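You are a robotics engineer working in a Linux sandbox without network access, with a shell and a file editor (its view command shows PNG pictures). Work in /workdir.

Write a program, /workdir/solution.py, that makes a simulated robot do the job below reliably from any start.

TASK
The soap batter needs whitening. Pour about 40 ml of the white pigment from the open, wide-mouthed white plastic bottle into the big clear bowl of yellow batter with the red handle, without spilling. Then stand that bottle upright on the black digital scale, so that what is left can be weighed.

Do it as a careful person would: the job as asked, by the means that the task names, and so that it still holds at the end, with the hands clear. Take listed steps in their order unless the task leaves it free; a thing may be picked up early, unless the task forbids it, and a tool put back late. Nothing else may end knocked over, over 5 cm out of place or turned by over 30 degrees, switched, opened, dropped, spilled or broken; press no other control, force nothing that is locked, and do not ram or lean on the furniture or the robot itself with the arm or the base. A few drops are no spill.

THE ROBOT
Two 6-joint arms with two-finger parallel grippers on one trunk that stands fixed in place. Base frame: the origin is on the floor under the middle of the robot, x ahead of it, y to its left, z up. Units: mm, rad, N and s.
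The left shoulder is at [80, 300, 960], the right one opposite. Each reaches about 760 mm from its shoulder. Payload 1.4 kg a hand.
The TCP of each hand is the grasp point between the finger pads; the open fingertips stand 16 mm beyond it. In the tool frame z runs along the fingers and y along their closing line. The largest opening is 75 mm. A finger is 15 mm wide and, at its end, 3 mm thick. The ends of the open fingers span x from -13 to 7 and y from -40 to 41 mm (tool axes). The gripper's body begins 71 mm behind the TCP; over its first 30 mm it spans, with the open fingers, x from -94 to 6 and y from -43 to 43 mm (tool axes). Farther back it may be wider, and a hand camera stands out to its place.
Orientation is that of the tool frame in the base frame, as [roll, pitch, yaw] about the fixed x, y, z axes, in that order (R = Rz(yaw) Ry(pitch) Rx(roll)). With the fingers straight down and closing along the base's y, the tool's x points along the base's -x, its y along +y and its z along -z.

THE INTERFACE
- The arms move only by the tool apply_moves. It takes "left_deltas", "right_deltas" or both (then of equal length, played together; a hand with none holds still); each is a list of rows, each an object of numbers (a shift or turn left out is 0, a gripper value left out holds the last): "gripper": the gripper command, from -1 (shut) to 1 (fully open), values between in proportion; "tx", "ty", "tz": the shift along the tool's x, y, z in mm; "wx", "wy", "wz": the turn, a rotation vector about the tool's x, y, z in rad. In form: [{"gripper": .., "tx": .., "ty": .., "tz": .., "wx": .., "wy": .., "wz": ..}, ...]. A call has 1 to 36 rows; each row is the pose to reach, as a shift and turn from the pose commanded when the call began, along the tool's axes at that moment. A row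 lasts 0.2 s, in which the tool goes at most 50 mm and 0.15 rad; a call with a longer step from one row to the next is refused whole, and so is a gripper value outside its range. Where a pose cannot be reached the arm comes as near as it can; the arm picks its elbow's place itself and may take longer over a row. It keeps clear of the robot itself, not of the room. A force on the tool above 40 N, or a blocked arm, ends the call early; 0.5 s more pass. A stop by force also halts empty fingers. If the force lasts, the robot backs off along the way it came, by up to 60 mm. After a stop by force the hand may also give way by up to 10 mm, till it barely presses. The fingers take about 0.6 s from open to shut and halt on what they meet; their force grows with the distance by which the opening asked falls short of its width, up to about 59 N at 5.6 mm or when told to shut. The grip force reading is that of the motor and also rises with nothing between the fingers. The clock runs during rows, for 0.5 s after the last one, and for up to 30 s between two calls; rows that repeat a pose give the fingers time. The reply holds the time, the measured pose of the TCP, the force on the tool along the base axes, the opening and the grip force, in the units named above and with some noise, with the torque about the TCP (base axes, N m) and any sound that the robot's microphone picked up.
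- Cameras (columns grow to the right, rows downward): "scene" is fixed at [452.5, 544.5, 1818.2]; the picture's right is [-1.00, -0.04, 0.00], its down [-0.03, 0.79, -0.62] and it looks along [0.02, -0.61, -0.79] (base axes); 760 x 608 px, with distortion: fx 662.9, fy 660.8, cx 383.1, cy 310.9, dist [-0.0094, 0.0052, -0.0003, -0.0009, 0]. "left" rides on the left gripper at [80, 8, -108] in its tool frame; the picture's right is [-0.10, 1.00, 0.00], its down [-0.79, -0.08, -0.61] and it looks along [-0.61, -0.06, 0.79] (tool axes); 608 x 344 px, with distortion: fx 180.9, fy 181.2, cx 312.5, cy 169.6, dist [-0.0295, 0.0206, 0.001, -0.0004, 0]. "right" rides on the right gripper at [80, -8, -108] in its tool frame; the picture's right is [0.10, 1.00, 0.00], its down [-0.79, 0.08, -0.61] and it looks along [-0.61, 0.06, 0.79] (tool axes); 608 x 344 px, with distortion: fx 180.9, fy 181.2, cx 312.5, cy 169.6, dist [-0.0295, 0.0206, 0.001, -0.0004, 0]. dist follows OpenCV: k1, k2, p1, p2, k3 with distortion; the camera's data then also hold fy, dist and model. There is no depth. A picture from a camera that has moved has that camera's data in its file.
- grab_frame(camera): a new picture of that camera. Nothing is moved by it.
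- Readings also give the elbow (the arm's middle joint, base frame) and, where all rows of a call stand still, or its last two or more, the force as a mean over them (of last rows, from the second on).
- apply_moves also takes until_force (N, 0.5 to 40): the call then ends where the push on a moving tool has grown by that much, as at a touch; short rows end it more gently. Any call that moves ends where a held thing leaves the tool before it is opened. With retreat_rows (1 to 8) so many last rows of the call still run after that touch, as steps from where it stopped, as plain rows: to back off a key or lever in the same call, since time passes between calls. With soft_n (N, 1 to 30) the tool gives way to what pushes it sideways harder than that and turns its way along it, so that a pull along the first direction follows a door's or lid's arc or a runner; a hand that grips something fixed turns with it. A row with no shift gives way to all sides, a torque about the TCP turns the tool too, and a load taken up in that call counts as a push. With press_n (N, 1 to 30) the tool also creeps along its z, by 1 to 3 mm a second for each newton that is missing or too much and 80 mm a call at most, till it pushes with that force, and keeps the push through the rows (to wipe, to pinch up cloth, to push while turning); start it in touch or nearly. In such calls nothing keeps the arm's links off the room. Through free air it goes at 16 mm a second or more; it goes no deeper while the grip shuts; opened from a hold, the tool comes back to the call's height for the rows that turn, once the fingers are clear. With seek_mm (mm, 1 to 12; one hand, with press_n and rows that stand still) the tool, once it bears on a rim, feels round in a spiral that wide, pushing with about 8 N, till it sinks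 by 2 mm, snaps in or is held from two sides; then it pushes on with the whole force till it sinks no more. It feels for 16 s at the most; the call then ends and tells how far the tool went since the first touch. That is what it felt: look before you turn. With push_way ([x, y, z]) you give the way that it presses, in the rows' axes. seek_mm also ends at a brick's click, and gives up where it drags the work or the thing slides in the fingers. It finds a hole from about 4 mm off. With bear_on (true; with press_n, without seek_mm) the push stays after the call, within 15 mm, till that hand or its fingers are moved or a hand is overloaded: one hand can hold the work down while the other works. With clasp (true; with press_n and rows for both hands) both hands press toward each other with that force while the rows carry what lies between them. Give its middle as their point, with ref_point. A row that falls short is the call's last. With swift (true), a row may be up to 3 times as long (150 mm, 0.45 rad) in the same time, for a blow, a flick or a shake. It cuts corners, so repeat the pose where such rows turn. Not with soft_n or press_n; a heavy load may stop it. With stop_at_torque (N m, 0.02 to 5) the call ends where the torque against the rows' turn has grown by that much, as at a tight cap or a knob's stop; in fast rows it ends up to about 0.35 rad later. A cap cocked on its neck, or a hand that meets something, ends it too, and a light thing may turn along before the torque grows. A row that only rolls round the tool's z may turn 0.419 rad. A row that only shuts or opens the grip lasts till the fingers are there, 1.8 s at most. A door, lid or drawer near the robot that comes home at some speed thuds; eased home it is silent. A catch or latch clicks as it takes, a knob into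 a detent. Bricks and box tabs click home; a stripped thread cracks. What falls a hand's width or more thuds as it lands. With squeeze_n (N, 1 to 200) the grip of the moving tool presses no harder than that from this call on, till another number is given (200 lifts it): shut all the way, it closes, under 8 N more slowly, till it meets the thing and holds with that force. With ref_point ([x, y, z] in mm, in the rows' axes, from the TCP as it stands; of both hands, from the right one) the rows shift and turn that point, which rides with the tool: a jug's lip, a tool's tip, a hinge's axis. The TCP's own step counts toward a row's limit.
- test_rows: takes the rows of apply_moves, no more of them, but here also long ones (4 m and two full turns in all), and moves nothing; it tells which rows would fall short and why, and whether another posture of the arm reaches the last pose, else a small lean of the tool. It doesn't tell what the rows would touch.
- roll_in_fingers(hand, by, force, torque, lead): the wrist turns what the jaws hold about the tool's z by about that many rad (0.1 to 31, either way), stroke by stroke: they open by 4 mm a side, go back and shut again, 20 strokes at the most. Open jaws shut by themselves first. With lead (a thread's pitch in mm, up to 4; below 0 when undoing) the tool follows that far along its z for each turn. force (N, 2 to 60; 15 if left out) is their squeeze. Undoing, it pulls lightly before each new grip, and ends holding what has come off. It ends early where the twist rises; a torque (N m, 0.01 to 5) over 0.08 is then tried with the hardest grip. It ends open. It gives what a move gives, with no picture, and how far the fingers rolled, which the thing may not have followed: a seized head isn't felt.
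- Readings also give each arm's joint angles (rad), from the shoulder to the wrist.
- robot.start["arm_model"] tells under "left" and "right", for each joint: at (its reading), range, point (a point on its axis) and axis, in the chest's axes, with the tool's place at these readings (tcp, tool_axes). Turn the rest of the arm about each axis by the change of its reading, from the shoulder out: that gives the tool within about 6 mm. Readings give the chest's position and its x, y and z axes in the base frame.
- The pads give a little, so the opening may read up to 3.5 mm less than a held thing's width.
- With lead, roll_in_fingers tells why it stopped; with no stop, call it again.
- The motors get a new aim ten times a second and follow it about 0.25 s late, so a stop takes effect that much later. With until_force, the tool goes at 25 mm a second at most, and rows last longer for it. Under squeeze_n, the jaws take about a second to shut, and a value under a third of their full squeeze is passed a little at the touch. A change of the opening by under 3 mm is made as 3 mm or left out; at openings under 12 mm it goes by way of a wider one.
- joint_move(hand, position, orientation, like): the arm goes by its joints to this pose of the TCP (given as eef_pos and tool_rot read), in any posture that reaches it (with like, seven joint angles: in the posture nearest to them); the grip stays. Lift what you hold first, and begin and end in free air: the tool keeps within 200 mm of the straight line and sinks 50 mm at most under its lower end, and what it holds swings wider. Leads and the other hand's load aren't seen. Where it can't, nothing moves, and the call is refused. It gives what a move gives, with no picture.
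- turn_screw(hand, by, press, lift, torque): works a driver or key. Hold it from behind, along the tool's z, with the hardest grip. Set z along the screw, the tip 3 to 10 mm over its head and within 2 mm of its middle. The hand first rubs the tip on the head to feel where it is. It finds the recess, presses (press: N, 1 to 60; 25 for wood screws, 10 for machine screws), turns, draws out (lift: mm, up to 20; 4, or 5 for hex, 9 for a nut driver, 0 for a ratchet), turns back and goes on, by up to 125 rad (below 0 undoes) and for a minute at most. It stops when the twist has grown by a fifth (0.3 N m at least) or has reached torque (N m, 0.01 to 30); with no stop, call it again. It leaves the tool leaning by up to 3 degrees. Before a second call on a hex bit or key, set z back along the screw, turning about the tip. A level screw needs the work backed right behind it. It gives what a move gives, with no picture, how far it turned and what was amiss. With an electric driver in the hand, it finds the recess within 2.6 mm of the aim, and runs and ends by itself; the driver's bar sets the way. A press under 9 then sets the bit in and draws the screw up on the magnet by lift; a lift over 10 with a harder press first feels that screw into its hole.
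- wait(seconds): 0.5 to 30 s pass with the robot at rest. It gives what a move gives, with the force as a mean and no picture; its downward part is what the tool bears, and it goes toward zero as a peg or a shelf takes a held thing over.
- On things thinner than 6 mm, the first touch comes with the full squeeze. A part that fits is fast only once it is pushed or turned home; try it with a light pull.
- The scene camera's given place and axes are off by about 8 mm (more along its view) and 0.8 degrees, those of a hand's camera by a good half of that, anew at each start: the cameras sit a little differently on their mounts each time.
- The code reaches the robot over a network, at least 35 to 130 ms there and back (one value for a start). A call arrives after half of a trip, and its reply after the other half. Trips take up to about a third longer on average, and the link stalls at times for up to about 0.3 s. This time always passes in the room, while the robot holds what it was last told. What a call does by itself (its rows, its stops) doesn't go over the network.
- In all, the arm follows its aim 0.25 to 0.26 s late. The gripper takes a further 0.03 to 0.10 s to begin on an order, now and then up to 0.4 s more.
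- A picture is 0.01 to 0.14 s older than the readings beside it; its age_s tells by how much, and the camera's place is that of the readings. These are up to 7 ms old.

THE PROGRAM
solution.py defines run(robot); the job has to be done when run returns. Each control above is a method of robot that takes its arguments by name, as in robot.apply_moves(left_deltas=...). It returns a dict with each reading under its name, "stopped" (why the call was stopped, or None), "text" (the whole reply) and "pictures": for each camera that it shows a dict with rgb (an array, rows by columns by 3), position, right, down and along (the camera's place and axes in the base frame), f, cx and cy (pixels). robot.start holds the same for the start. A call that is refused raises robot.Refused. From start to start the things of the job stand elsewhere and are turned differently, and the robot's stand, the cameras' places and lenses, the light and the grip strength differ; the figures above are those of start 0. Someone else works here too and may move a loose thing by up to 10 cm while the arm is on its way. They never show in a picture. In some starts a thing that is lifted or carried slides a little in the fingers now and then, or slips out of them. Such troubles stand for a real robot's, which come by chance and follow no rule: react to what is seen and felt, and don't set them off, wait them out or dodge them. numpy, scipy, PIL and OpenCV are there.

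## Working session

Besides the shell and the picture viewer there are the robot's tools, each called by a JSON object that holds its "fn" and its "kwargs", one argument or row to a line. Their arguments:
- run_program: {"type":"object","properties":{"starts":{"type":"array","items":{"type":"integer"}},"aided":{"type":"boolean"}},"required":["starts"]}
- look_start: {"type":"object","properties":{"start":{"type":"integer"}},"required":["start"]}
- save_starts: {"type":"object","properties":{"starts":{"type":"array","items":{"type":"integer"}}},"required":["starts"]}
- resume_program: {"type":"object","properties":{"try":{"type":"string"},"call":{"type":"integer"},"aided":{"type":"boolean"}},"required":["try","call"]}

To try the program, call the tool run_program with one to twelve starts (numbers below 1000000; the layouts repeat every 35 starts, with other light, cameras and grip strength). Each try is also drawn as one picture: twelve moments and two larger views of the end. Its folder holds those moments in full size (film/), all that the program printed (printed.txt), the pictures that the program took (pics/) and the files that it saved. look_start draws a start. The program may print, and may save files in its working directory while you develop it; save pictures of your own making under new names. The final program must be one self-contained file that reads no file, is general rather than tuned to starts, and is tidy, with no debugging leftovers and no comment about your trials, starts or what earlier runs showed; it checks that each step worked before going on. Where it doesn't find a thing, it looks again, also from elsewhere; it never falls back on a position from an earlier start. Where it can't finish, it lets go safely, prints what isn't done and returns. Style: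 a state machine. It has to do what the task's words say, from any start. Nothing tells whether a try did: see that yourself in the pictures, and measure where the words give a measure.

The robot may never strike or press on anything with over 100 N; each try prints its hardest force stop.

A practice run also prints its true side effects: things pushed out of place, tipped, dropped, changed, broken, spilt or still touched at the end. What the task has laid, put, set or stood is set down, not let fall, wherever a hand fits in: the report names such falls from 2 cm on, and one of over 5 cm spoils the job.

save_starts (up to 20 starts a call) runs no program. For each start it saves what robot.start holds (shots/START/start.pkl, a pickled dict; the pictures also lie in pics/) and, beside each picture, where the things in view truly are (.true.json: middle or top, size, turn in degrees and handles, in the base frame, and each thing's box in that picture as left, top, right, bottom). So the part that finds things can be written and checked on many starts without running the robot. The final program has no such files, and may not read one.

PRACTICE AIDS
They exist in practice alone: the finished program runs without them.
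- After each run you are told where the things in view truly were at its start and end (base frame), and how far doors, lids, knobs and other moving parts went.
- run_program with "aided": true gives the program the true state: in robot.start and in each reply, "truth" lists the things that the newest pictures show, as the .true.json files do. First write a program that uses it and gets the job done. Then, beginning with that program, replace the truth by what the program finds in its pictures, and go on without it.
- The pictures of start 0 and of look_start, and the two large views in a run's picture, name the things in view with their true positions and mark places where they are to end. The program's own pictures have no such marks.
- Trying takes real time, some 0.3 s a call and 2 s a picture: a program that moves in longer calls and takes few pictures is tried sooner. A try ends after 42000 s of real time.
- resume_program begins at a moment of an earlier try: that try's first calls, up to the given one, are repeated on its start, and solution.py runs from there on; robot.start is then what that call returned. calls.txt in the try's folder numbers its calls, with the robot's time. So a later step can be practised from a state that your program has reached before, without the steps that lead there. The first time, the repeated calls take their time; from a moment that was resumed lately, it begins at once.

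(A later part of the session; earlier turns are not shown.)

```bash
cd /workdir && cat src/f_plan.py src/g_hand.py src/h_job.py
```

```text
# --------------------------------------------------------------------------- planning

GRIPS = ((20 * DEG, 86.0), (25 * DEG, 86.0), (30 * DEG, 88.0), (15 * DEG, 90.0), (15 * DEG, 99.0), (20 * DEG, 96.0))
GRIP_DEPTH = 1.0
STANDOFF = 110.0
CRUISE = BOWL_TOP + 35
GAUGE_TILT = 45 * DEG
STEEPEST = 86 * DEG
HANDOVER_COST = 4.0


def bottle_in_tool(pitch, height):
    """The bottle's pose in the tool frame; its origin is its foot, its x the way the hand points."""
    return inverse(pose([GRIP_DEPTH, 0, height], level_hand(0.0, pitch)))


def beside(sighting, points):
    """The points' x and y in a thing's own axes."""
    return np.moveaxis((points - sighting.place)[..., :2] @ turn(sighting.yaw * UP)[:2, :2], -1, 0)


def outside(*gaps):
    """The distance to a box or a drum from the gaps along its axes; below zero inside."""
    return np.linalg.norm(np.maximum(gaps, 0), axis=0) + np.minimum(np.max(gaps, axis=0), 0)


@dataclass
class Layout:
    """Where the things stand; the bottle is None while it is in a hand."""
    bowl: Sighting = None
    scale: Sighting = None
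    bottle: Sighting = None

    def to_bowl(self, points):
        x, y = beside(self.bowl, points)
        side = np.abs(np.arctan2(y, x)) / DEG
        height = points[..., 2] - TABLE
        wall = np.interp(height, [0, 35, 75, 130], [60, 100, 110, BOWL_RADIUS])
        spout_or_handle = np.interp(side, [10, 20, 122, 148], [16, 0, 0, 36]) * ramp(height, 80, 112)
        return outside(np.hypot(x, y) - wall - spout_or_handle, points[..., 2] - BOWL_TOP)

    def to_scale(self, points):
        x, y = beside(self.scale, points)
        return outside(abs(x) - SCALE_HALF[0], abs(y) - SCALE_HALF[1], points[..., 2] - SCALE_TOP - 3)

    def room(self, arm, q, held=None):
        """The least gap between the arm (with what it holds) and the things, in each posture."""
        middles, radii = hand_balls(arm, q, held)
        below = np.minimum(self.to_scale(middles), middles[..., 2] - TABLE) - 4
        if held is not None:
            below[..., len(HAND_BALLS):len(HAND_BALLS) + len(BOTTLE_BALLS)] = np.inf
        return (np.minimum(self.to_bowl(middles), below) - radii).min(-1)

    def pan(self):
        return self.scale.place + PAN_AHEAD * heading(self.scale.yaw)


def crowding(room):
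    return np.where(room < 0, np.inf, 6 * ramp(-room, -32, 0) ** 2)


def backed_off(tool, distance):
    return tool @ pose(-np.asarray(distance, float)[..., None] * UP)


def stand_costs(arm, layout, places, held):
    """For each place, the best yaw at which to take or set down the bottle there, and its cost."""
    swing = np.arange(-70, 71, 5) * DEG
    yaws = bearing(places - arm.base)[:, None] + swing
    tools = pose(places[:, None], turn(yaws[..., None] * UP)) @ inverse(held)
    q, miss = arm.solve(backed_off(tools[:, :, None], [-6, 30, 60, STANDOFF]))
    lifted = tools[:, :, None] + pose(np.array([40, 80, 120, 160])[:, None] * UP) - np.eye(4)
    room = np.minimum(layout.room(arm, q).min(-1), layout.room(arm, arm.solve(lifted)[0], held).min(-1))
    costs = np.where(miss.max(-1) > 0.1, np.inf, crowding(room) + arm.strain(q).max(-1) + 0.4 * swing ** 2)
    best = costs.argmin(1)
    return yaws[np.arange(len(places)), best], costs.min(1)


@dataclass
class Stand:
    place: np.ndarray
    yaw: float
    cost: float


def plan_on_scale(arm, layout, held):
    """As near the middle of the pan as the arm reaches with ease."""
    shifts = np.array([0.0, 10, 20, 30])
    toward = unit((arm.base - layout.pan()) * [1, 1, 0])
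    places = layout.pan() + shifts[:, None] * toward
    yaws, costs = stand_costs(arm, layout, places, held)
    costs = costs + (shifts / 22) ** 2
    return Stand(places[costs.argmin()], yaws[costs.argmin()], costs.min())


def plan_handover(giver, taker, layout, held, origin):
    """A free spot between the things on the table, where the other hand can take the bottle."""
    corners = layout.scale.place + np.array(
        [[x, y, 0] for x in (-1, 1) for y in (-1, 1)]) * [*SCALE_HALF, 0] @ turn(layout.scale.yaw * UP).T
    known = np.vstack([corners, layout.bowl.place + ring(70, 0, 8), origin + ring(BODY_RADIUS, 0, 8)])
    hull = cv2.convexHull(known[:, :2].astype(np.float32))
    places = np.c_[PLAN[::5, ::5].reshape(-1, 2), np.full(PLAN[::5, ::5, 0].size, TABLE)]
    places = places[[cv2.pointPolygonTest(hull, place[:2].tolist(), True) > 0 for place in places]]
    places = places[(layout.to_scale(places) > BODY_RADIUS + 22) & (layout.to_bowl(places + 120 * UP) > 60)]
    if not len(places):
        return Stand(origin, 0.0, np.inf)
    yaws, costs = stand_costs(giver, layout, places, held)
    costs += np.min([stand_costs(taker, layout, places, bottle_in_tool(*grip))[1] for grip in GRIPS[:2]], 0)
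    return Stand(places[costs.argmin()], yaws[costs.argmin()], costs.min())


@dataclass
class Pour:
    """Where the lip stays, the way the bottle leans, and which side of it goes down."""
    lip: np.ndarray
    way: float
    side: float
    cost: float = 0.0

    def bottle(self, tilt, held):
        """The bottle's pose at this tilt, as low as it may be with all parts clear of the rim."""
        way, side, tilt = np.broadcast_arrays(self.way, self.side, tilt)
        axes = turn(tilt[..., None] * heading(way + np.pi / 2)) @ turn((way - side)[..., None] * UP)
        lip = NECK_RADIUS * heading(side) + BOTTLE_HEIGHT * UP
        frame = pose(self.lip - (axes @ lip[..., None])[..., 0], axes)
        balls = np.vstack([BOTTLE_BALLS, np.c_[carry(inverse(held), HAND_BALLS[:, :3]), HAND_BALLS[:, 3]]])
        frame[..., 2, 3] += BOWL_TOP + 22 - (carry(frame, balls[:, :3])[..., 2] - balls[:, 3]).min(-1)
        return frame


def plan_pour(arm, layout, held):
    """The pour that is in easy reach, lands mid-bowl and keeps the stream off the fingers."""
    offsets = np.vstack([np.zeros((1, 3)), ring(25, 0, 8), ring(48, 0, 12)])
    sides = np.array([-65, -58, -50, -42, 42, 50, 58, 65]) * DEG
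    swings = np.arange(-45, 46, 15) * DEG
    index, side, swing = (a.ravel() for a in np.meshgrid(np.arange(len(offsets)), sides, swings))
    way = bearing(layout.bowl.place - arm.base) + swing + side
    lips = layout.bowl.place + offsets[index] - 12 * heading(way)
    tilts = np.array([GAUGE_TILT, 65 * DEG, STEEPEST])
    bottles = Pour(lips[:, None], way[:, None], side[:, None]).bottle(tilts, held)
    tools = bottles @ inverse(held)
    q, miss = arm.solve(tools)
    spout = carry(bottles[:, 1:], (NECK_RADIUS * heading(side) + BOTTLE_HEIGHT * UP)[:, None, None])
    stream = spout - np.arange(0, 80, 8)[:, None] * UP
    fingers = carry(tools[:, 1:], FINGER_BALLS[:, :3])
    wet = (np.linalg.norm(stream[..., None, :] - fingers[..., None, :, :], axis=-1) - FINGER_BALLS[:, 3]).min((1, 2, 3))
    costs = (arm.strain(q).max(-1) + (np.linalg.norm(offsets[index], axis=1) / 48) ** 2 + 0.4 * swing ** 2
             + 2 * ramp(-wet, -30, -12) ** 2 + 0.3 * (abs(side) - 55 * DEG) ** 2)
    costs[(miss.max(-1) > 0.1) | (wet < 12)] = np.inf
    best = costs.argmin()
    return Pour(lips[best], way[best], side[best], costs[best])


def plan_pick(arms, layout, poured):
    """The hand, grip and yaw with which the rest of the job goes best, or None."""
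    options = []
    for (name, arm), grip in itertools.product(arms.items(), GRIPS):
        held = bottle_in_tool(*grip)
        yaws, costs = stand_costs(arm, layout, layout.bottle.place[None], held)
        if np.isfinite(costs[0]):
            rest = min(plan_on_scale(arm, layout, held).cost, HANDOVER_COST)
            if not poured:
                rest = min(rest + plan_pour(arm, layout, held).cost, HANDOVER_COST + 2)
            options.append((costs[0] + rest + 12 * (grip[0] - 20 * DEG) ** 2 + (grip[1] - 86) / 40, name, held, yaws[0]))
    return min(options, key=lambda option: option[0])[1:] if options else None


# --------------------------------------------------------------------------- moving

STIFFNESS = np.array([80, 80, 80, 10, 10, 10.0])
BOTTLE_WEIGHT = 3.1
SQUASH = 0.955
MOST_ROWS = 36


class Rig:
    """The robot and its latest readings."""

    def __init__(self, robot):
        self.robot = robot
        self.readings = dict(robot.start)

    def call(self, control, **arguments):
        reply = getattr(self.robot, control)(**arguments)
        self.readings.update(reply)
        return reply

    def picture(self, camera):
        return self.call("grab_frame", camera=camera)["pictures"][camera]


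class Hand:
    """One arm. It is steered by joint angles, with the sag under its load allowed for."""

    def __init__(self, rig, name):
        self.rig, self.name = rig, name
        self.arm = Kinematics(rig.readings["arm_model"][name], np.array(rig.readings["chest position"]))
        self.offset, self.skew = np.zeros(3), np.eye(3)
        self.goal = self.aim = self.joints()
        self.trim = np.zeros(6)
        self.mount = None
        self.mount_quality = 0
        self.held = None
        self.load = 0.0

    @property
    def opening(self):
        return self.rig.readings[self.name + "_opening"]

    def reading(self):
        axes = Rotation.from_euler("xyz", self.rig.readings[self.name + "_tool_rot"]).as_matrix()
        return pose(self.offset + self.rig.readings[self.name + "_eef_pos"], axes)

    def joints(self):
        return self.arm.solve(self.reading(), margin=0)[0]

    def straightened(self, frame):
        """A pose as the motors read it, turned to how the hand truly lies."""
        return pose(frame[..., :3, 3], self.skew @ frame[..., :3, :3])

    def tool(self):
        return self.straightened(self.reading())

    def calibrate(self, seen, place):
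        """Correct the readings by a bottle that stands upright at place and was seen in this pose."""
        skew, middle = turn_onto(seen[:3, 2], UP), BOTTLE_HEIGHT / 2 * UP
        tcp = self.reading()[:3, 3]
        shift = place + middle - tcp - skew @ (carry(seen, middle[None])[0] - tcp)
        self.skew, self.offset, self.arm.base = skew @ self.skew, self.offset + shift, self.arm.base + shift

    def view(self):
        """A new picture from the hand's camera, with the hand masked out."""
        picture = self.rig.picture(self.name)
        if self.held is None and self.mount_quality < 1:
            self.mount = camera_mount(picture, pose(self.reading()[:3, 3] - self.offset, self.reading()[:3, :3]), self.name)[0]
        view = View(picture, self.tool() @ self.mount)
        hide_hand(view, self.tool(), self.name, self.held is None)
        return view

    def close_up(self):
        """A new picture of the bottle in the hand, stretched back to the width that the grip takes from it."""
        view = self.view()
        view.frame = self.tool() @ np.diag([1, 1 / SQUASH, 1, 1]) @ self.mount
        return view

    def wanted(self):
        return self.straightened(self.arm.forward(self.goal))

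    def solve(self, target):
        return self.arm.solve(pose(target[..., :3, 3], self.skew.T @ target[..., :3, :3]), margin=0.12)[0]

    def sag(self, q):
        if self.held is None:
            return 0
        weight = carry(self.held, np.array([[0, 0, 45.0]]))
        nudged = carry(self.arm.forward(q[:, None] + 1e-4 * np.eye(6)), weight)[..., 0, 2]
        levers = (nudged - carry(self.arm.forward(q), weight)[..., 2]) / 1e-4
        return levers / 1000 * self.load / STIFFNESS

    def play(self, goals, **gripper):
        """Run one call's rows. Any stop leaves the arm commanded to where it is."""
        aims = goals + self.sag(goals) + self.trim
        steps = inverse(self.arm.forward(self.aim)) @ self.arm.forward(aims)
        values = np.c_[steps[:, :3, 3], turn_vector(steps[:, :3, :3])].tolist()
        rows = [dict(zip(("tx", "ty", "tz", "wx", "wy", "wz"), row), **gripper) for row in values]
        reply = self.rig.call("apply_moves", **{self.name + "_deltas": rows})
        self.goal, self.aim = goals[-1], aims[-1]
        if reply["stopped"]:
            self.aim = self.joints()
            self.goal = self.aim - (self.sag(self.aim[None]) + self.trim[None])[0]
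            raise Trouble(f"the {self.name} hand was stopped: {reply['stopped']}")

    def follow(self, path, speed=150.0, spin=0.5):
        """Ease along a path of joint angles at no more than speed (mm/s) and spin (rad/s)."""
        path = np.vstack([self.goal, path])
        frames = self.arm.forward(path)
        steps = inverse(frames[:-1]) @ frames[1:]
        times = np.max([np.linalg.norm(steps[:, :3, 3], axis=1) / speed,
                        np.linalg.norm(turn_vector(steps[:, :3, :3]), axis=1) / spin,
                        np.abs(np.diff(path, axis=0)).max(1) / (2 * spin)], 0)
        clock = np.r_[0, np.cumsum(times + 1e-9)]
        calls = int(clock[-1] / 0.2 // (MOST_ROWS - 6)) + 1
        share = clock[-1] / calls
        count = int(share / 0.2) + 1
        ease = np.hanning(min(count, 5) + 2)[1:-1]
        for call in range(calls):
            moments = share * (call + np.arange(1, count + 1) / count)
            rows = np.stack([np.interp(moments, clock, column) for column in path.T], 1)
            moves = np.diff(np.vstack([self.goal, rows]), axis=0)
            eased = np.stack([np.convolve(column, ease / ease.sum()) for column in moves.T], 1)
            self.play(self.goal + np.cumsum(eased, 0))

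    def line(self, start, end, count=12):
        shares = np.linspace(0, 1, count + 1)[1:, None]
        turns = turn(shares * turn_vector(end[:3, :3] @ start[:3, :3].T))
        return self.solve(pose(start[:3, 3] + shares * (end - start)[:3, 3], turns @ start[:3, :3]))

    def slide(self, target, speed=100.0, spin=0.3):
        self.follow(self.line(self.wanted(), target), speed, spin)

    def raised(self, frame):
        """The pose lifted until the hand and its load are above everything on the table."""
        middles, radii = hand_balls(self.arm, self.solve(frame), self.held)
        floor = CRUISE if self.held is not None else TABLE + BOTTLE_HEIGHT + 30
        offset = frame[2, 3] - self.arm.forward(self.solve(frame))[2, 3]
        return frame + pose(max(0, floor - (middles[:, 2] - radii).min() - offset) * UP) - np.eye(4)

    def travel(self, target, speed=170.0):
        """Up, across and down to the target."""
        here, above = self.wanted(), self.raised(target)
        up = self.line(here, self.raised(here))
        across = np.linspace(up[-1], self.solve(above), 16)[1:]
        self.follow(np.vstack([up, across, self.line(above, target)]), speed)

    def settle(self, tolerance=4.0):
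        """Make up for what the soft joints leave the hand short of its goal."""
        for _ in range(2):
            gap = inverse(self.reading()) @ self.arm.forward(self.goal)
            if max(np.linalg.norm(gap[:3, 3]), 200 * np.linalg.norm(turn_vector(gap[:3, :3]))) < tolerance:
                return
            self.trim = np.clip(self.trim + 0.8 * (self.goal - self.joints()), -0.08, 0.08)
            self.play(np.tile(self.goal, (2, 1)))

    def bear(self, load, goal=None):
        """Take up this load, or hand it over, without a jerk."""
        rows = np.tile(self.goal if goal is None else goal, (5, 1))
        self.load = load
        self.play(rows + (self.aim - rows - self.sag(rows) - self.trim) * np.linspace(0.8, 0, 5)[:, None])

    def rest(self):
        """Leave the load to what it stands on, and stop pushing."""
        self.trim = np.zeros(6)
        self.bear(0.0, self.joints())

    def hide(self, view):
        """Mask the arm out of the scene camera's picture."""
        corners = np.array(list(itertools.product((-1, 1), repeat=3)))
        joints = self.arm.joints(self.joints())
        for link in zip(joints, joints[1:]):
            view.hide((np.array(link)[:, None] + 33 * corners).reshape(-1, 3))
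        middles, radii = hand_balls(self.arm, self.joints(), self.held)
        cubes = middles[:, None] + 0.8 * radii[:, None, None] * corners
        for part in np.split(cubes[:-3], [len(HAND_BALLS) - len(CAMERA_BALLS), len(HAND_BALLS)]):
            view.hide(part.reshape(-1, 3))

    def grip(self, command):
        self.play(np.tile(self.goal, (5, 1)), gripper=command)


# --------------------------------------------------------------------------- the job

class Job:
    """The state machine: each state does one step, checks it, and returns the next state."""

    def __init__(self, robot):
        self.rig = Rig(robot)
        self.hands = {name: Hand(self.rig, name) for name in HANDS}
        self.hand = None
        self.layout = Layout()
        self.poured = False

    def scene(self):
        view = View(self.rig.picture("scene"))
        for hand in self.hands.values():
            hand.hide(view)
        return view

    def survey(self):
        view = self.scene()
        layout = self.layout
        layout.bowl, layout.scale = find_bowl(view), find_scale(view)
        places = np.c_[PLAN[WORK_AREA], np.full(WORK_AREA.sum(), TABLE)]
        layout.bottle = find_bottle(view, places[np.minimum(layout.to_scale(places), layout.to_bowl(places + 100 * UP)) > 15])
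        return self.aim

    def sight_bottle(self, spread, tries=4000):
        place = self.layout.bottle.place
        seen, score = fit_bottle(self.hand.view(), pose(place), spread, tries)
        if score < 0.3:
            raise Trouble("the bottle is not where it was seen")
        self.hand.calibrate(seen, place)

    def aim(self):
        name, self.grip, yaw = plan_pick({name: hand.arm for name, hand in self.hands.items()}, self.layout, self.poured)
        hand = self.hand = self.hands[name]
        place = self.layout.bottle.place
        self.grasp_pose = pose(place, turn(yaw * UP)) @ inverse(self.grip)
        hand.travel(pose(place + 200 * UP - 75 * heading(yaw), level_hand(yaw, 58 * DEG)))
        self.sight_bottle([30, 30, 15, 0.05, 0.05], 10000)
        return self.approach

    def approach(self):
        hand = self.hand
        hand.travel(backed_off(self.grasp_pose, STANDOFF))
        self.sight_bottle([15, 12, 12, 0.05, 0.05])
        hand.mount_quality = 1
        hand.slide(backed_off(self.grasp_pose, 65))
        self.sight_bottle([6, 6, 6, 0.03, 0.03])
        for _ in range(4):
            hand.slide(backed_off(self.grasp_pose, 34))
            hand.settle(2.0)
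            self.sight_bottle([5, 5, 5, 0.03, 0.03])
            gap = (inverse(self.grasp_pose) @ hand.tool())[:3, 3]
            if abs(gap[1]) < 1.5 and abs(gap[0]) < 4:
                break
        return self.grasp

    def grasp(self):
        hand = self.hand
        hand.slide(self.grasp_pose, 40)
        hand.settle(3.0)
        hand.view()
        hand.grip(-1)
        hand.held = self.grip
        hand.view()
        return self.lift

    def feel(self):
        hand = self.hand
        seen, score = fit_bottle(hand.close_up(), hand.tool() @ hand.held, [4, 1.0, 12, 0.01, 0.04])
        hand.held = inverse(hand.tool()) @ seen

    def lift(self):
        hand = self.hand
        hand.bear(BOTTLE_WEIGHT)
        hand.slide(hand.raised(hand.wanted()), 70)
        self.feel()
        return self.place

    def place(self):
        hand = self.hand
        stand = plan_on_scale(hand.arm, self.layout, hand.held)
        down = pose(stand.place, turn(stand.yaw * UP)) @ inverse(hand.held)
        hand.travel(pose(30 * UP) @ down, 120)
        self.feel()
        stalls = 0
        for height in np.arange(24, -45, -6):
            before = hand.reading()[2, 3]
            hand.slide(pose(height * UP) @ down, 25)
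            stalls = stalls + 1 if before - hand.reading()[2, 3] < 2.5 else 0
            if stalls == 2:
                break
        hand.rest()
        hand.grip(1)
        hand.held = None
        hand.view()
        hand.slide(backed_off(hand.wanted(), STANDOFF), 60)
        hand.view()
        hand.slide(hand.raised(hand.wanted()))
        return None


def run(robot):
    job = Job(robot)
    state = job.survey
    while state:
        state = state()
```

```bash
cd /workdir && cat src/z_dev.py dev/x3.py
```

```text
# ---- dev hooks
import pickle,sys
np.set_printoptions(precision=1,suppress=True,linewidth=200)
TRUTH={}; COUNT=[0]; LOG=[]; JOB=[]; TXT=open('log.txt','w') if __name__!='x' else None
def say(*a): print(*a,file=TXT,flush=True)
def note(rig):
    for t in rig.readings.get('truth') or []: TRUTH[t['name']]=t
def caller():
    f=sys._getframe(); n=[]
    while f:
        if isinstance(f.f_locals.get('self'),Job) or f.f_code.co_name.startswith('x_'): n.append(f.f_code.co_name)
        f=f.f_back
    return '.'.join(n[::-1][-2:])
_init=Job.__init__
def init(self,robot): _init(self,robot); JOB.append(self); note(self.rig)
Job.__init__=init
_pic=Rig.picture; TAG=['']
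def pic(rig,camera):
    P=_pic(rig,camera); note(rig); COUNT[0]+=1; h=JOB[0].hand
    d=dict(P=P,last={k:v for k,v in rig.readings.items() if k!='pictures'},truth=dict(TRUTH),camera=camera,layout={k:vars(v) for k,v in vars(JOB[0].layout).items() if v is not None})
    if h: d.update(skew=h.skew,held=h.held,mount=h.mount,offset=h.offset,tool=h.tool(),hand=h.name)
    if h and 'titanium dioxide bottle' in TRUTH and h.held is not None: t=TRUTH['titanium dioxide bottle']; say('   true mid in tool',COUNT[0],carry(inverse(h.tool()),np.array([t['centre']])+0.)[0],'model',carry(h.held,75*UP[None])[0],'tilt',t['tilt'])
    pickle.dump(d,open(f'{COUNT[0]:02d}_{camera[0]}_{TAG[0] or caller()}.pkl','wb')); TAG[0]=''; return P
Rig.picture=pic
_play=Hand.play
def play(h,goals,**kw):
    a0=h.aim; q0=h.joints()
    try: _play(h,goals,**kw)
    finally:
        g=h.arm.forward(goals[-1]); r=h.reading(); R=h.rig.readings
        LOG.append(dict(name=h.name,a0=a0,q0=q0,goals=goals,aim=h.aim,q=h.joints(),load=h.load,sag=h.sag(goals[-1:]),trim=h.trim,who=caller(),force=R[h.name+'_wrist_force'],t=R['time_s']))
        pickle.dump(LOG,open('moves.pk','wb'))
        say(caller(),len(goals),f"t={R['time_s']:.1f}",r[:3,3],'dp',r[:3,3]-g[:3,3],'dR',turn_vector(r[:3,:3]@g[:3,:3].T)/DEG,'dq',np.round(1000*(h.aim-h.joints())).astype(int),'F',np.array(R[h.name+'_wrist_force']),'op',h.opening,R['stopped'] or '')
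Hand.play=play
_fit=fit_bottle
def fit_bottle(view,guess,spread,*a,**k):
    F,s=_fit(view,guess,spread,*a,**k); D=inverse(guess@pose(75*UP))@F@pose(75*UP); Y=turn(bearing(carry(inverse(guess),view.eye[None]))[0]*UP+np.pi*UP)
    say('   fit',COUNT[0],caller(),'%.2f'%s,D[:3,3]@Y,turn_vector(D[:3,:3])@Y/DEG); pickle.dump(dict(F=F,s=s,frame=view.frame,guess=guess),open(f'fit{COUNT[0]:02d}.pk','wb')); return F,s
fit_bottle.__wrapped__=_fit
def x_display(job):
    h=job.hand; sc=job.layout.scale; p=sc.place-86*heading(sc.yaw); yaw=bearing(p-h.arm.base)
    h.travel(pose(p+205*UP-0*heading(yaw),level_hand(yaw,75*DEG))); TAG[0]='display'; v=h.view()
    g=np.stack(np.meshgrid(np.arange(70,-70,-.5),np.arange(50,-50,-.5)),-1)[...,::-1]
    pts=p+np.concatenate([g,0*g[...,:1]],-1)@turn(sc.yaw*UP).T
    cv2.imwrite('display.png',np.clip(sample(v.rgb,v.project(pts)),0,255).astype(np.uint8)[:,:,::-1])
def x_pour(job):
    h=job.hand; job.scene(); P=plan_pour(h.arm,job.layout,h.held); say('pour',P.lip-job.layout.bowl.place,P.side/DEG,P.cost)
    def at(t): return P.bottle(t*DEG,h.held)@inverse(h.held)
    def go(a,b,spin): h.follow(np.array([h.solve(at(t)) for t in np.linspace(a,b,8)[1:]]),100,spin)
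    h.travel(at(20),120); last=20
    for t in (35,45,55,60):
        go(last,t,0.3); last=t; h.rig.call('wait',seconds=1.0); TAG[0]=f'a{t}'; job.feel()
    TAG[0]='s60'; job.scene()
    for t in (67,70,73,76):
        go(last,t,0.1); last=t
        for k in range(1 if t==67 else 4):
            TAG[0]=f'p{t}_{k}'; h.view(); h.rig.call('wait',seconds=.8)
    if EMPTY:
        for t in (80,85,90,96,102): go(last,t,0.05); last=t; h.rig.call('wait',seconds=4)
        h.rig.call('wait',seconds=15)
    for t in (60,55,45,35):
        go(last,t,0.3); last=t; h.rig.call('wait',seconds=1.0); TAG[0]=f'b{t}'; job.feel()
    go(last,0,0.3); job.feel()
def run(robot):
    global EMPTY
    job=Job(robot); state=job.survey; EMPTY=TRUTH['titanium dioxide bottle']['centre'][:2]==[600,-10]
    try:
        while state:
            if state==job.place: x_pour(job)
            state=state()
        x_display(job)
    except Trouble as t: print(t)
```

```bash
cd /workdir; cat lib.py fits.py t_gauge.py t_held.py t_findb.py mont.py; ls runs | head -80
```

```text
import glob,pickle,json,sys,time
for f in sorted(glob.glob('/workdir/src/[a-x]*.py')): exec(compile(open(f).read(),f,'exec'))
np.set_printoptions(precision=2,suppress=True,linewidth=220)
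def load(f): return pickle.load(open(f,'rb'))
def truth_of(things):
    t={x['name']:x for x in things}; o={}
    if 'batter bowl' in t:
        w=t['batter bowl']; y=w['yaw']*DEG; o['bowl']=(np.array([*w['centre'][:2],1030.])+13*heading(y),y)
    if 'digital scale' in t:
        w=t['digital scale']; o['scale']=(np.array([*w['centre'][:2],918.]),(w['yaw']+90)*DEG)
    if 'titanium dioxide bottle' in t:
        w=t['titanium dioxide bottle']; o['bottle']=(np.array(w['centre'])-75*UP,w['tilt'])
    return o
def shots():
    for d in sorted(glob.glob('/workdir/shots/*'),key=lambda s:int(s.split('/')[-1])):
        yield int(d.split('/')[-1]),load(d+'/start.pkl'),truth_of(json.load(open(d+'/pics/000_scene.true.json'))['things'])
def wrap(a): return (a+np.pi)%(2*np.pi)-np.pi
def draw(im,U,k,col=(0,0,255),r=1):
    for u in U.reshape(-1,2): cv2.circle(im,tuple(np.round(((u+.5)*k-.5)*8).astype(int)),int(8*r),col,-1,cv2.LINE_AA,3)
def grid(ims,cols,out='/workdir/pics/m.png'):
    H=max(i.shape[0] for i in ims);W=max(i.shape[1] for i in ims)
    ims=[cv2.copyMakeBorder(i,0,H-i.shape[0],0,W-i.shape[1],0) for i in ims]
    while len(ims)%cols: ims.append(ims[0]*0)
    cv2.imwrite(out,np.vstack([np.hstack(ims[i:i+cols]) for i in range(0,len(ims),cols)]))
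exec(open('lib.py').read())
import os
def vw(f):
    d=load(f); n=os.path.basename(f)[:2]; p=os.path.dirname(f)+f'/fit{n}.pk'; r=load(p) if os.path.exists(p) else None
    v=View(d['P'],r['frame'] if r else (d['tool']@d['mount'] if d['camera']!='scene' else None))
    return d,v,r
def crop(v,pts=(),k=1.5,box=(200,420,0,344),stretch=True):
    x0,x1,y0,y1=box; im=v.rgb[y0:y1,x0:x1,::-1]
    if stretch: lo,hi=np.percentile(im,[20,99]); im=(im-lo*.7)*255./(hi-lo*.7)
    im=cv2.resize(np.clip(im,0,255).astype(np.uint8),None,fx=k,fy=k,interpolation=cv2.INTER_CUBIC)
    for P,c in zip(pts,[(0,0,255),(255,0,0),(0,200,0)]): draw(im,v.project(P)-[x0,y0],k,c,r=0.9)
    return im[::-1,::-1].copy()
def label(im,t): cv2.putText(im,t,(3,14),0,0.45,(0,255,255),1,cv2.LINE_AA); return im
if __name__=='__main__':
    ims=[]
    for f in sys.argv[3:]:
        d,v,r=vw(f); ims.append(label(crop(v,[bottle_edges(r['F'],v.eye)[0]] if r else [],float(sys.argv[2])),f[5:-4].replace('start','')+(' %.2f'%r['s'] if r else '')))
    grid(ims,int(sys.argv[1]))
exec(open('t_held.py').read())
UNS=np.diag([1,1/0.955,1,1])
def series(r):
    A=inhand(r); H=A[0][3]; out=[]
    for f,d,v,g in A:
        v.frame=d['tool']@UNS@d['mount']; F,s=fit_bottle(v,d['tool']@H,[4,1,12,.01,.04]); H=inverse(d['tool'])@F
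        out.append((f,d,v,H,s,g))
    return out
if sys.argv[0]=='t_gauge.py':
  for r in sorted(glob.glob(sys.argv[1])):
    S=series(r); O=[]
    for f,d,v,H,s,g in S:
        V,t,q=gauge(v,d['tool']@H); O.append((V,t/DEG,d['truth']['titanium dioxide bottle']['tilt'],np.arccos((d['tool']@H)[2,2])/DEG,q*100,s*100,d['last']['time_s'],*desc(H,g)[[0,2,4]]))
    O=np.array(O); print(r,' '.join(os.path.basename(x[0])[5:-4][:5] for x in S))
    for n,row,p in zip(('V','tilt','true','read','q','s','t','x','z','pitch'),O.T,(0,1,0,1,0,0,1,1,1,1)):
        if n in sys.argv[2].split(','): print('  %5s'%n,' '.join('%.*f'%(p,x) for x in row))
__name__='x'; exec(open('fits.py').read())
def setm(hoops):
    global BOTTLE_HOOPS,BOTTLE_SIGNS
    BOTTLE_HOOPS=np.array(hoops,float); BOTTLE_SIGNS=np.r_[np.zeros(2 * len(BOTTLE_OUTLINE)), np.repeat(BOTTLE_HOOPS[:, 3], len(HOOP_SPREAD))]
def inhand(r):
    out=[];g=None
    for f in sorted(glob.glob(r+'/*_[rl]_*.pkl')):
        d=load(f)
        if d['held'] is None: continue
        if g is None: g=d['held']
        v=View(d['P'],d['mount']); hide_hand(v,np.eye(4),d['hand'],False); out.append((f,d,v,g))
    return out
def desc(F,g):
    D=inverse(g@pose(86*UP))@F@pose(86*UP); return np.r_[D[:3,3],turn_vector(D[:3,:3])[:2]/DEG]
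if sys.argv[0]=='t_held.py':
  setm([(32.9,2,65,-1),(32.7,119.2,65,0),(31.5,130.8,65,0),(26.8,150,70,0)]); R={}
  for r in sorted(glob.glob(sys.argv[1])):
    O=[]
    for f,d,v,g in inhand(r):
        F,s=fit_bottle(v,g,[5,1.5,15,.02,.05]); O.append(np.r_[desc(F,g),s]); R[f]=F
    O=np.array(O); print(r,np.median(O,0),'sd',O.std(0)); print('  z',O[:,2].round(1)); print('  x',O[:,0].round(1));print('  p',O[:,4].round(1))
  pickle.dump(R,open('pics/held.pkl','wb'))
exec(open('lib.py').read())
class R_: pass
P0=np.c_[PLAN[WORK_AREA],np.full(WORK_AREA.sum(),TABLE)]; R=[];ims=[]
for i,s,T in shots():
    r=R_(); r.start=s; rig=Rig(r); v=View(s['pictures']['scene'])
    for n in HANDS: Hand(rig,n).hide(v)
    L=Layout(find_bowl(v),find_scale(v))
    P=P0[(L.to_scale(P0)>15)&(L.to_bowl(P0+100*UP)>15)]
    a=find_bottle(v,P); b=find_bottle(v,P[np.linalg.norm(P-T['bottle'][0],axis=1)>65])
    R.append((a.score,b.score,np.linalg.norm(a.place-T['bottle'][0]),L.bowl.score,L.scale.score))
    if i<12:
        im=s['pictures']['scene']['rgb'][:,:,::-1].copy(); im[v.clear==0,0]=255; draw(im,v.project(bottle_edges(pose(b.place),v.eye)[0]),1,r=1.5); ims.append(cv2.resize(im,None,fx=.6,fy=.6,interpolation=cv2.INTER_AREA))
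R=np.array(R)
for k in range(5): print(np.sort(R[:,k]))
print(np.sort(R[:,0]-R[:,1])); grid(ims,4)
import sys,cv2,numpy as np,pickle
# usage: mont.py out cols scale files...
out,cols,sc=sys.argv[1],int(sys.argv[2]),float(sys.argv[3]); ims=[]
for f in sys.argv[4:]:
    im=pickle.load(open(f,'rb'))['P']['rgb'][:,:,::-1].copy() if f.endswith('pkl') else cv2.imread(f)
    if im.shape[0]==344: im=im[::-1,::-1].copy()
    im=cv2.resize(im,None,fx=sc,fy=sc,interpolation=cv2.INTER_CUBIC if sc>1 else cv2.INTER_AREA)
    cv2.putText(im,'/'.join(f.replace('pics/','').split('/')[-2:]),(5,18),0,0.55,(0,0,255),1,cv2.LINE_AA); ims.append(im)
H=max(i.shape[0] for i in ims);W=max(i.shape[1] for i in ims)
ims=[cv2.copyMakeBorder(i,0,H-i.shape[0],0,W-i.shape[1],0) for i in ims]
while len(ims)%cols: ims.append(ims[0]*0)
cv2.imwrite(out,np.vstack([np.hstack(ims[i:i+cols]) for i in range(0,len(ims),cols)]))
002_start0
003_start0
004_start0
005_start0
006_start0
007_start0
008_start0
010_start1
010_start10
010_start15
010_start2
010_start3
010_start4
010_start6
010_start9
012_start1
013_start2
013_start3
013_start4
013_start5
014_start1
014_start4
015_start1
015_start4
016_start10
016_start5
016_start6
016_start7
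016_start8
016_start9
```

```bash
cd /workdir && ls runs/016* | head -80; cat runs/016_*10*/log.txt | cut -c1-220 | head -120
```

```text
runs/016_start10:
01_s_survey.scene.pkl
02_r_aim.sight_bottle.pkl
03_r_approach.sight_bottle.pkl
04_r_approach.sight_bottle.pkl
05_r_approach.sight_bottle.pkl
06_r_approach.sight_bottle.pkl
07_r_approach.sight_bottle.pkl
08_r_approach.sight_bottle.pkl
09_r_grasp.pkl
10_r_grasp.pkl
11_r_lift.feel.pkl
12_s_x_pour.scene.pkl
13_r_a35.pkl
14_r_a45.pkl
15_r_a55.pkl
16_r_a60.pkl
17_s_s60.pkl
18_r_p67_0.pkl
19_r_p70_0.pkl
20_r_p70_1.pkl
21_r_p70_2.pkl
22_r_p70_3.pkl
23_r_p73_0.pkl
24_r_p73_1.pkl
25_r_p73_2.pkl
26_r_p73_3.pkl
27_r_p76_0.pkl
28_r_p76_1.pkl
29_r_p76_2.pkl
30_r_p76_3.pkl
31_r_b60.pkl
32_r_b55.pkl
33_r_b45.pkl
34_r_b35.pkl
35_r_x_pour.feel.pkl
36_r_place.feel.pkl
37_r_place.pkl
38_r_place.pkl
39_r_display.pkl
calls.txt
display.png
film
film.png
fit02.pk
fit03.pk
fit04.pk
fit05.pk
fit06.pk
fit07.pk
fit08.pk
fit11.pk
fit13.pk
fit14.pk
fit15.pk
fit16.pk
fit31.pk
fit32.pk
fit33.pk
fit34.pk
fit35.pk
fit36.pk
log.txt
moves.pk
pics
printed.txt
solution.py

runs/016_start5:
01_s_survey.scene.pkl
02_r_aim.sight_bottle.pkl
03_r_approach.sight_bottle.pkl
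04_r_approach.sight_bottle.pkl
05_r_approach.sight_bottle.pkl
06_r_grasp.pkl
07_r_grasp.pkl
08_r_lift.feel.pkl
09_s_x_pour.scene.pkl
10_r_a35.pkl
11_r_a45.pkl
aim 25 t=9.5 [ 456.1  -25.5 1123.5] dp [-1.1 -1.6  4.4] dR [ 0.1 -0.3  0.3] dq [ 1  6  7 -4  2  7] F [5.2 3.6 4.9] op 74.9 
   fit 2 aim.sight_bottle 0.61 [-5.2 20.1 17.8] [ 1.4  1.  -0. ]
approach 13 t=13.2 [ 458.6    4.5 1029.4] dp [ 1.3  1.3 -4.3] dR [-0.1  0.5 -0.2] dq [  2 -15  12 -12   3 -10] F [3.  3.2 1.3] op 74.9 
   fit 3 approach.sight_bottle 0.65 [-7.  -4.7 -4.4] [ 0.6 -1.6  0. ]
approach 5 t=15.2 [ 497.9   -2.9 1026.5] dp [-1.   1.4  8.3] dR [ 0.6 -0.6 -0.1] dq [ -4   7  16 -13  -6  -5] F [0.8 1.7 2.3] op 74.9 
   fit 4 approach.sight_bottle 0.63 [ 1.2 -3.1 -0.1] [-0.1 -0.2  0. ]
approach 3 t=16.7 [ 523.6  -10.7 1009.9] dp [-4.  -1.2  2.3] dR [-0.2  0.3 -0.3] dq [ -5   9   3 -27  -9 -11] F [-4.  -3.5 -0.5] op 74.9 
approach 2 t=17.7 [ 527.    -9.1 1011. ] dp [-0.6  0.4  3.4] dR [ 0.4 -0.1  0.1] dq [ -5  13   6 -27  -5 -12] F [-2.6 -2.6 -0.6] op 74.9 
approach 2 t=18.6 [ 529.2   -8.8 1009.1] dp [1.6 0.7 1.5] dR [ 0.5 -0.3  0.1] dq [ -3  11   7 -18  -1 -12] F [-1.4 -0.7  0.7] op 74.9 
   fit 5 approach.sight_bottle 0.62 [ 1.7 -0.3  1.3] [ 0.4 -1.4  0. ]
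approach 1 t=19.8 [ 529.8   -7.2 1007.1] dp [ 2.3  2.3 -0.5] dR [ 0.3 -0.1  0.3] dq [ -4   3  13 -18   1  -9] F [3.1 2.5 2.5] op 74.9 
approach 2 t=20.7 [ 528.9   -9.  1001.9] dp [ 1.4  0.5 -5.7] dR [-0.1  0.2  0.4] dq [-1 -2  0  0  8 -3] F [ 0.2  0.4 -0.7] op 74.9 
approach 2 t=21.7 [ 527.9   -9.9 1001.8] dp [ 0.4 -0.4 -5.8] dR [-0.2  0.2 -0.1] dq [-1 -9 -7  7  5 -5] F [ 0.7  0.1 -1.6] op 74.9 
   fit 6 approach.sight_bottle 0.60 [-3.5 -0.  -0. ] [-0.4  0.9 -0. ]
approach 1 t=22.7 [527.3 -12.2 999. ] dp [-0.3 -2.7 -8.7] dR [-1.1  0.3 -0.2] dq [  0  -8 -18  14  -1   5] F [-1.4 -2.3 -2.9] op 74.9 
approach 2 t=23.7 [ 528.5  -10.3 1006.3] dp [ 0.9 -0.8 -1.4] dR [-0.2  0.2 -0.3] dq [  1 -13  -6   0  -2  -1] F [ 2.2  2.6 -2.2] op 74.9 
   fit 7 approach.sight_bottle 0.58 [-0.8  1.9  0.2] [ 0.1  0.2 -0. ]
approach 1 t=24.8 [ 528.5  -11.5 1006.9] dp [ 0.9 -2.  -0.8] dR [-0.3 -0.  -0.4] dq [  2  -8 -15  10  -4   5] F [ 0.1 -2.1 -2.7] op 74.9 
approach 2 t=25.7 [ 528.2  -10.  1008.4] dp [ 0.6 -0.5  0.7] dR [-0.1  0.2 -0.2] dq [  3 -11  -4  -3  -4   1] F [ 0.2 -0.5 -1.7] op 74.9 
   fit 8 approach.sight_bottle 0.61 [4.4 0.4 2.2] [-0.  -2.4  0. ]
grasp 9 t=28.4 [ 555.4  -14.1 1007. ] dp [-3.6  1.1 11. ] dR [ 0.6 -0.3 -0.2] dq [ -5  10   0 -21 -10  -8] F [-4.4 -3.7 -0.1] op 74.9 
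grasp 2 t=29.4 [ 559.6  -14.5 1005.9] dp [0.6 0.7 9.9] dR [ 0.9 -0.8 -0.1] dq [ -4  17   8 -17  -9  -9] F [-0.8  0.4  2.6] op 74.9 
grasp 2 t=30.3 [560.1 -14.1 997.1] dp [1.1 1.1 1.1] dR [ 0.3 -0.3  0.2] dq [-4 14  6 -7 -6 -6] F [-1.2  0.3  2.1] op 74.9 
grasp 5 t=32.1 [561.  -15.8 997. ] dp [ 2.  -0.6  1. ] dR [ 0.  -0.4  0. ] dq [-1 14  4 -3 -9  0] F [-2.3 -1.9  0.3] op 63.2 
   true mid in tool 10 [23.9  7.2 -1.5] model [20.1  0.   6.2] tilt 0
lift 5 t=33.8 [561.2 -15.9 998.5] dp [ 2.2 -0.7  2.5] dR [ 0.1 -0.7  0. ] dq [ -1  -4 -14 -44   7   4] F [-1.4  0.  -1.9] op 63.2 
lift 17 t=37.7 [ 562.7  -13.2 1159.9] dp [ 3.7  2.  -2.8] dR [0.  0.  0.5] dq [  0 -14  -8 -52  19   2] F [-4.3 -4.1 -7.3] op 63.2 
   true mid in tool 11 [25.8  6.6 -1.2] model [20.1  0.   6.2] tilt 1
   fit 11 lift.feel 0.49 [0.8 0.2 0.2] [ 0.1 -2.6  0. ]
   true mid in tool 12 [25.8  6.6 -1.2] model [19.6  0.2  6.9] tilt 1
pour [ -2.6 -11.7   0. ] 50.0 0.0562816293146297
x_pour 16 t=41.9 [ 528.9 -261.3 1140.8] dp [  7.7   0.8 -10.9] dR [-0.1  1.   0.1] dq [ -4 -31 -12 -61  -8 -15] F [ 0.4 -0.1 -3.6] op 63.2 
x_pour 9 t=44.2 [ 523.3 -272.1 1143.2] dp [ 4.1 -0.8 -3.8] dR [ 0.5 -0.3  0.2] dq [  4  -4 -27 -41  15 -20] F [ 2.4 -0.2 -0.7] op 63.2 
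   true mid in tool 13 [21.9 12.8 -3.2] model [19.6  0.2  6.9] tilt 36
   fit 13 x_pour.feel 0.48 [-3.9 -0.5 -2.6] [-0.5  4.2 -0. ]
x_pour 7 t=48.2 [ 525.1 -273.1 1136.2] dp [ 4.8 -0.5 -5.2] dR [0.5 0.1 0.5] dq [  6 -10 -20 -45  25 -20] F [-3.7 -1.7 -6.9] op 63.2 
   true mid in tool 14 [21.5 12.  -4. ] model [23.6 -0.5  4.4] tilt 43
   fit 14 x_pour.feel 0.47 [0.1 0.1 0.1] [-0.1 -0.2 -0. ]
x_pour 5 t=51.7 [ 524.4 -275.2 1127.4] dp [ 4.7 -0.1 -4.4] dR [ 0.9 -0.2  0.3] dq [  6  -5 -22 -33  34 -29] F [-1.3 -0.9 -5.4] op 63.2 
   true mid in tool 15 [21.3 10.4 -5.1] model [23.5 -0.4  4.5] tilt 53
   fit 15 x_pour.feel 0.44 [0.1 0.  0.2] [0. 0. 0.]
x_pour 3 t=54.8 [ 524.7 -276.2 1126.7] dp [ 5.2 -0.3  0.6] dR [ 0.6 -0.7  0.4] dq [  5  -5  -7 -33  33 -22] F [1.7 0.  1. ] op 63.2 
   true mid in tool 16 [20.3  9.7 -6.1] model [23.2 -0.3  4.6] tilt 58
   fit 16 x_pour.feel 0.45 [-0.1  0.  -0.1] [-0. -0.  0.]
   true mid in tool 17 [20.3  9.7 -6.1] model [23.4 -0.3  4.5] tilt 58
x_pour 11 t=59.5 [ 523.  -274.6 1115.4] dp [ 3.4  1.3 -1.9] dR [ 1.  -0.3  0.5] dq [  2  -2 -13 -33  42 -30] F [-2.  -1.7 -4. ] op 63.2 
   true mid in tool 18 [20.8  7.8 -6.3] model [23.4 -0.3  4.5] tilt 65
x_pour 5 t=62.5 [ 523.7 -275.7 1110.5] dp [ 4.   0.  -2.7] dR [ 0.9 -0.   0.3] dq [  5  -8  -5 -37  44 -30] F [-1.8 -1.1 -4.4] op 63.2 
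   true mid in tool 19 [21.1  6.7 -6.5] model [23.4 -0.3  4.5] tilt 68
   true mid in tool 20 [21.1  6.7 -6.5] model [23.4 -0.3  4.5] tilt 68
   true mid in tool 21 [21.2  6.7 -6.6] model [23.4 -0.3  4.5] tilt 68
   true mid in tool 22 [21.2  6.6 -6.6] model [23.4 -0.3  4.5] tilt 68
x_pour 5 t=69.7 [ 524.5 -275.4 1107.3] dp [ 4.7 -0.  -1.7] dR [0.7 0.  0.4] dq [  5 -11   2 -37  46 -26] F [-0.6 -0.7 -2.8] op 63.2 
   true mid in tool 23 [21.   6.4 -6.5] model [23.4 -0.3  4.5] tilt 71
   true mid in tool 24 [21.   6.3 -6.6] model [23.4 -0.3  4.5] tilt 71
   true mid in tool 25 [21.1  6.2 -6.6] model [23.4 -0.3  4.5] tilt 71
   true mid in tool 26 [21.1  6.2 -6.6] model [23.4 -0.3  4.5] tilt 71
x_pour 5 t=76.9 [ 523.3 -274.4 1101.8] dp [ 3.4  0.4 -2.9] dR [0.7 0.1 0.6] dq [  3  -4  -9 -30  48 -25] F [-2.2 -2.4 -2.3] op 63.2 
   true mid in tool 27 [22.1  5.5 -7.8] model [23.4 -0.3  4.5] tilt 74
   true mid in tool 28 [21.9  5.6 -7.5] model [23.4 -0.3  4.5] tilt 74
   true mid in tool 29 [21.9  5.5 -7.5] model [23.4 -0.3  4.5] tilt 74
   true mid in tool 30 [21.9  5.5 -7.6] model [23.4 -0.3  4.5] tilt 74
x_pour 9 t=84.9 [ 526.9 -273.7 1113.7] dp [  7.2   2.1 -12.4] dR [-0.6  0.9  0.8] dq [ -3 -22 -28 -26  23 -13] F [-0.7  0.5 -5.1] op 63.2 
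   true mid in tool 31 [19.5 11.2 -5.9] model [23.4 -0.3  4.5] tilt 59
   fit 31 x_pour.feel 0.46 [0.1 0.  0.4] [-0.  -0.3  0. ]
x_pour 3 t=88.0 [ 528.7 -272.7 1119.7] dp [  9.    2.9 -11.9] dR [-0.7  0.7  0.8] dq [ -5 -28 -20 -30  17 -12] F [-2.8  0.7 -6.4] op 63.2 
   true mid in tool 32 [19.7 11.8 -5.1] model [23.  -0.3  4.4] tilt 55
   fit 32 x_pour.feel 0.42 [ 0.1 -0.1 -0.3] [ 0.  -0.2  0. ]
x_pour 5 t=91.5 [ 527.5 -271.3 1131.1] dp [  7.2   1.6 -10.2] dR [-0.5  0.9  0.8] dq [ -3 -27 -12 -51  14 -11] F [ 3.7  1.7 -1.7] op 63.2 
   true mid in tool 33 [19.9 14.  -3.7] model [23.2 -0.4  4.6] tilt 44
   fit 33 x_pour.feel 0.50 [-0.  -0.  -0.1] [-0.   0.4 -0. ]
x_pour 5 t=95.0 [ 529.1 -265.9 1141.8] dp [ 8.   2.9 -6.7] dR [-0.5  0.4  0.8] dq [ -8 -30  -2 -58   2  -9] F [7.7 0.3 3.2] op 63.2 
   true mid in tool 34 [21.4 15.1 -1.5] model [23.4 -0.4  4.6] tilt 34
   fit 34 x_pour.feel 0.50 [-0.1  0.  -0.1] [ 0.   0.2 -0. ]
x_pour 15 t=100.6 [ 533.5 -244.9 1145.3] dp [ 7.  -0.6 -5.5] dR [-0.6 -0.2  0.2] dq [ -4 -25 -11 -60 -15   4] F [-1.7  1.8 -5.4] op 63.2 
   true mid in tool 35 [25.1 15.4  4.5] model [23.6 -0.4  4.5] tilt 2
   fit 35 x_pour.feel 0.49 [ 0.4 -0.1 -2. ] [ 0.  -1.4  0. ]
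place 26 t=106.7 [ 582.2  127.6 1035.4] dp [  5.8   1.2 -13.4] dR [-0.9  0.4  0.5] dq [  3 -45   7 -85   4   4] F [ 8.1  6.3 -0.9] op 63.2 
   true mid in tool 36 [30.7  6.5  7.5] model [25.4 -0.5  5.5] tilt 3
   fit 36 place.feel 0.47 [ 4.2 -0.5  5.3] [0.7 0.2 0. ]
place 3 t=108.2 [ 582.7  127.5 1031.2] dp [  6.3   1.1 -11.6] dR [-0.9  0.2  0.4] dq [  3 -45  12 -88   2   4] F [ 6.6  4.9 -1.7] op 63.2 
place 3 t=109.4 [ 582.7  127.9 1025.4] dp [  6.3   1.5 -11.4] dR [-0.9  0.2  0.4] dq [  2 -47  16 -90   1   4] F [ 7.3  4.8 -1.1] op 63.2 
place 3 t=110.5 [ 582.8  128.3 1024.3] dp [ 6.4  1.9 -6.5] dR [-0.2 -0.6  0.4] dq [  2 -38   5 -70   1   4] F [ 5.4  4.6 -0.2] op 63.2 
place 3 t=111.7 [ 583.9  129.4 1024. ] dp [ 7.5  3.  -0.8] dR [ 0.5 -1.3  0.5] dq [  2 -37  10 -59   2   4] F [ 7.6  6.2 -0.9] op 63.2 
place 5 t=113.2 [ 583.2  128.  1022.1] dp [-0.7 -1.4 -1.9] dR [-0.3  0.5 -0.1] dq [  1   2  -2 -10  -1  -2] F [-5.3 -5.  -4.1] op 63.2 
place 5 t=115.0 [ 583.3  128.2 1025.1] dp [-0.6 -1.2  1.1] dR [-0.2  0.4 -0. ] dq [  1   3   6 -16   1  -1] F [-4.8 -4.5 -1.2] op 74.9 
place 14 t=118.5 [ 505.8   61.7 1053.3] dp [ 0.1  1.3 -5.7] dR [-0.6  0.9 -0.1] dq [ -3 -12  10 -17  -4  -3] F [4.8 5.2 1. ] op 74.9 
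place 9 t=120.9 [ 505.1   59.7 1149.2] dp [-0.6 -0.7  2. ] dR [ 0.3 -0.1 -0.2] dq [ 0  5 -3  3 -3 -3] F [-7.  -4.7 -5.9] op 74.9 
x_display 10 t=123.4 [ 375.2   17.6 1162.2] dp [1.2 0.4 3.3] dR [ 0.6 -0.4 -0. ] dq [ 2 -6 21 -3  2  0] F [1.4 2.1 1.5] op 74.9 
```

```bash
cd /workdir && cat runs/016_start10/printed.txt | head -30; python3 mont.py pics/m.png 3 1 runs/016_start10/{14_r_a45,16_r_a60,22_r_p70_3,26_r_p73_3,27_r_p76_0,30_r_p76_3,31_r_b60,33_r_b45,36_r_place.feel}.pkl; grep -h '^pour' runs/016*/log.txt
```

```text
pour [ -2.6 -11.7   0. ] 50.0 0.0562816293146297
pour [-25.3 -12.    0. ] 65.0 0.8618455411893908
pour [-8.3  8.6  0. ] -65.0 0.5783943891089611
pour [10.7  5.5  0. ] -65.0 inf
pour [-28.4  11.5   0. ] -58.00000000000001 0.7078846026373548
pour [-55.    9.8   0. ] -65.0 1.8607235328192608
```

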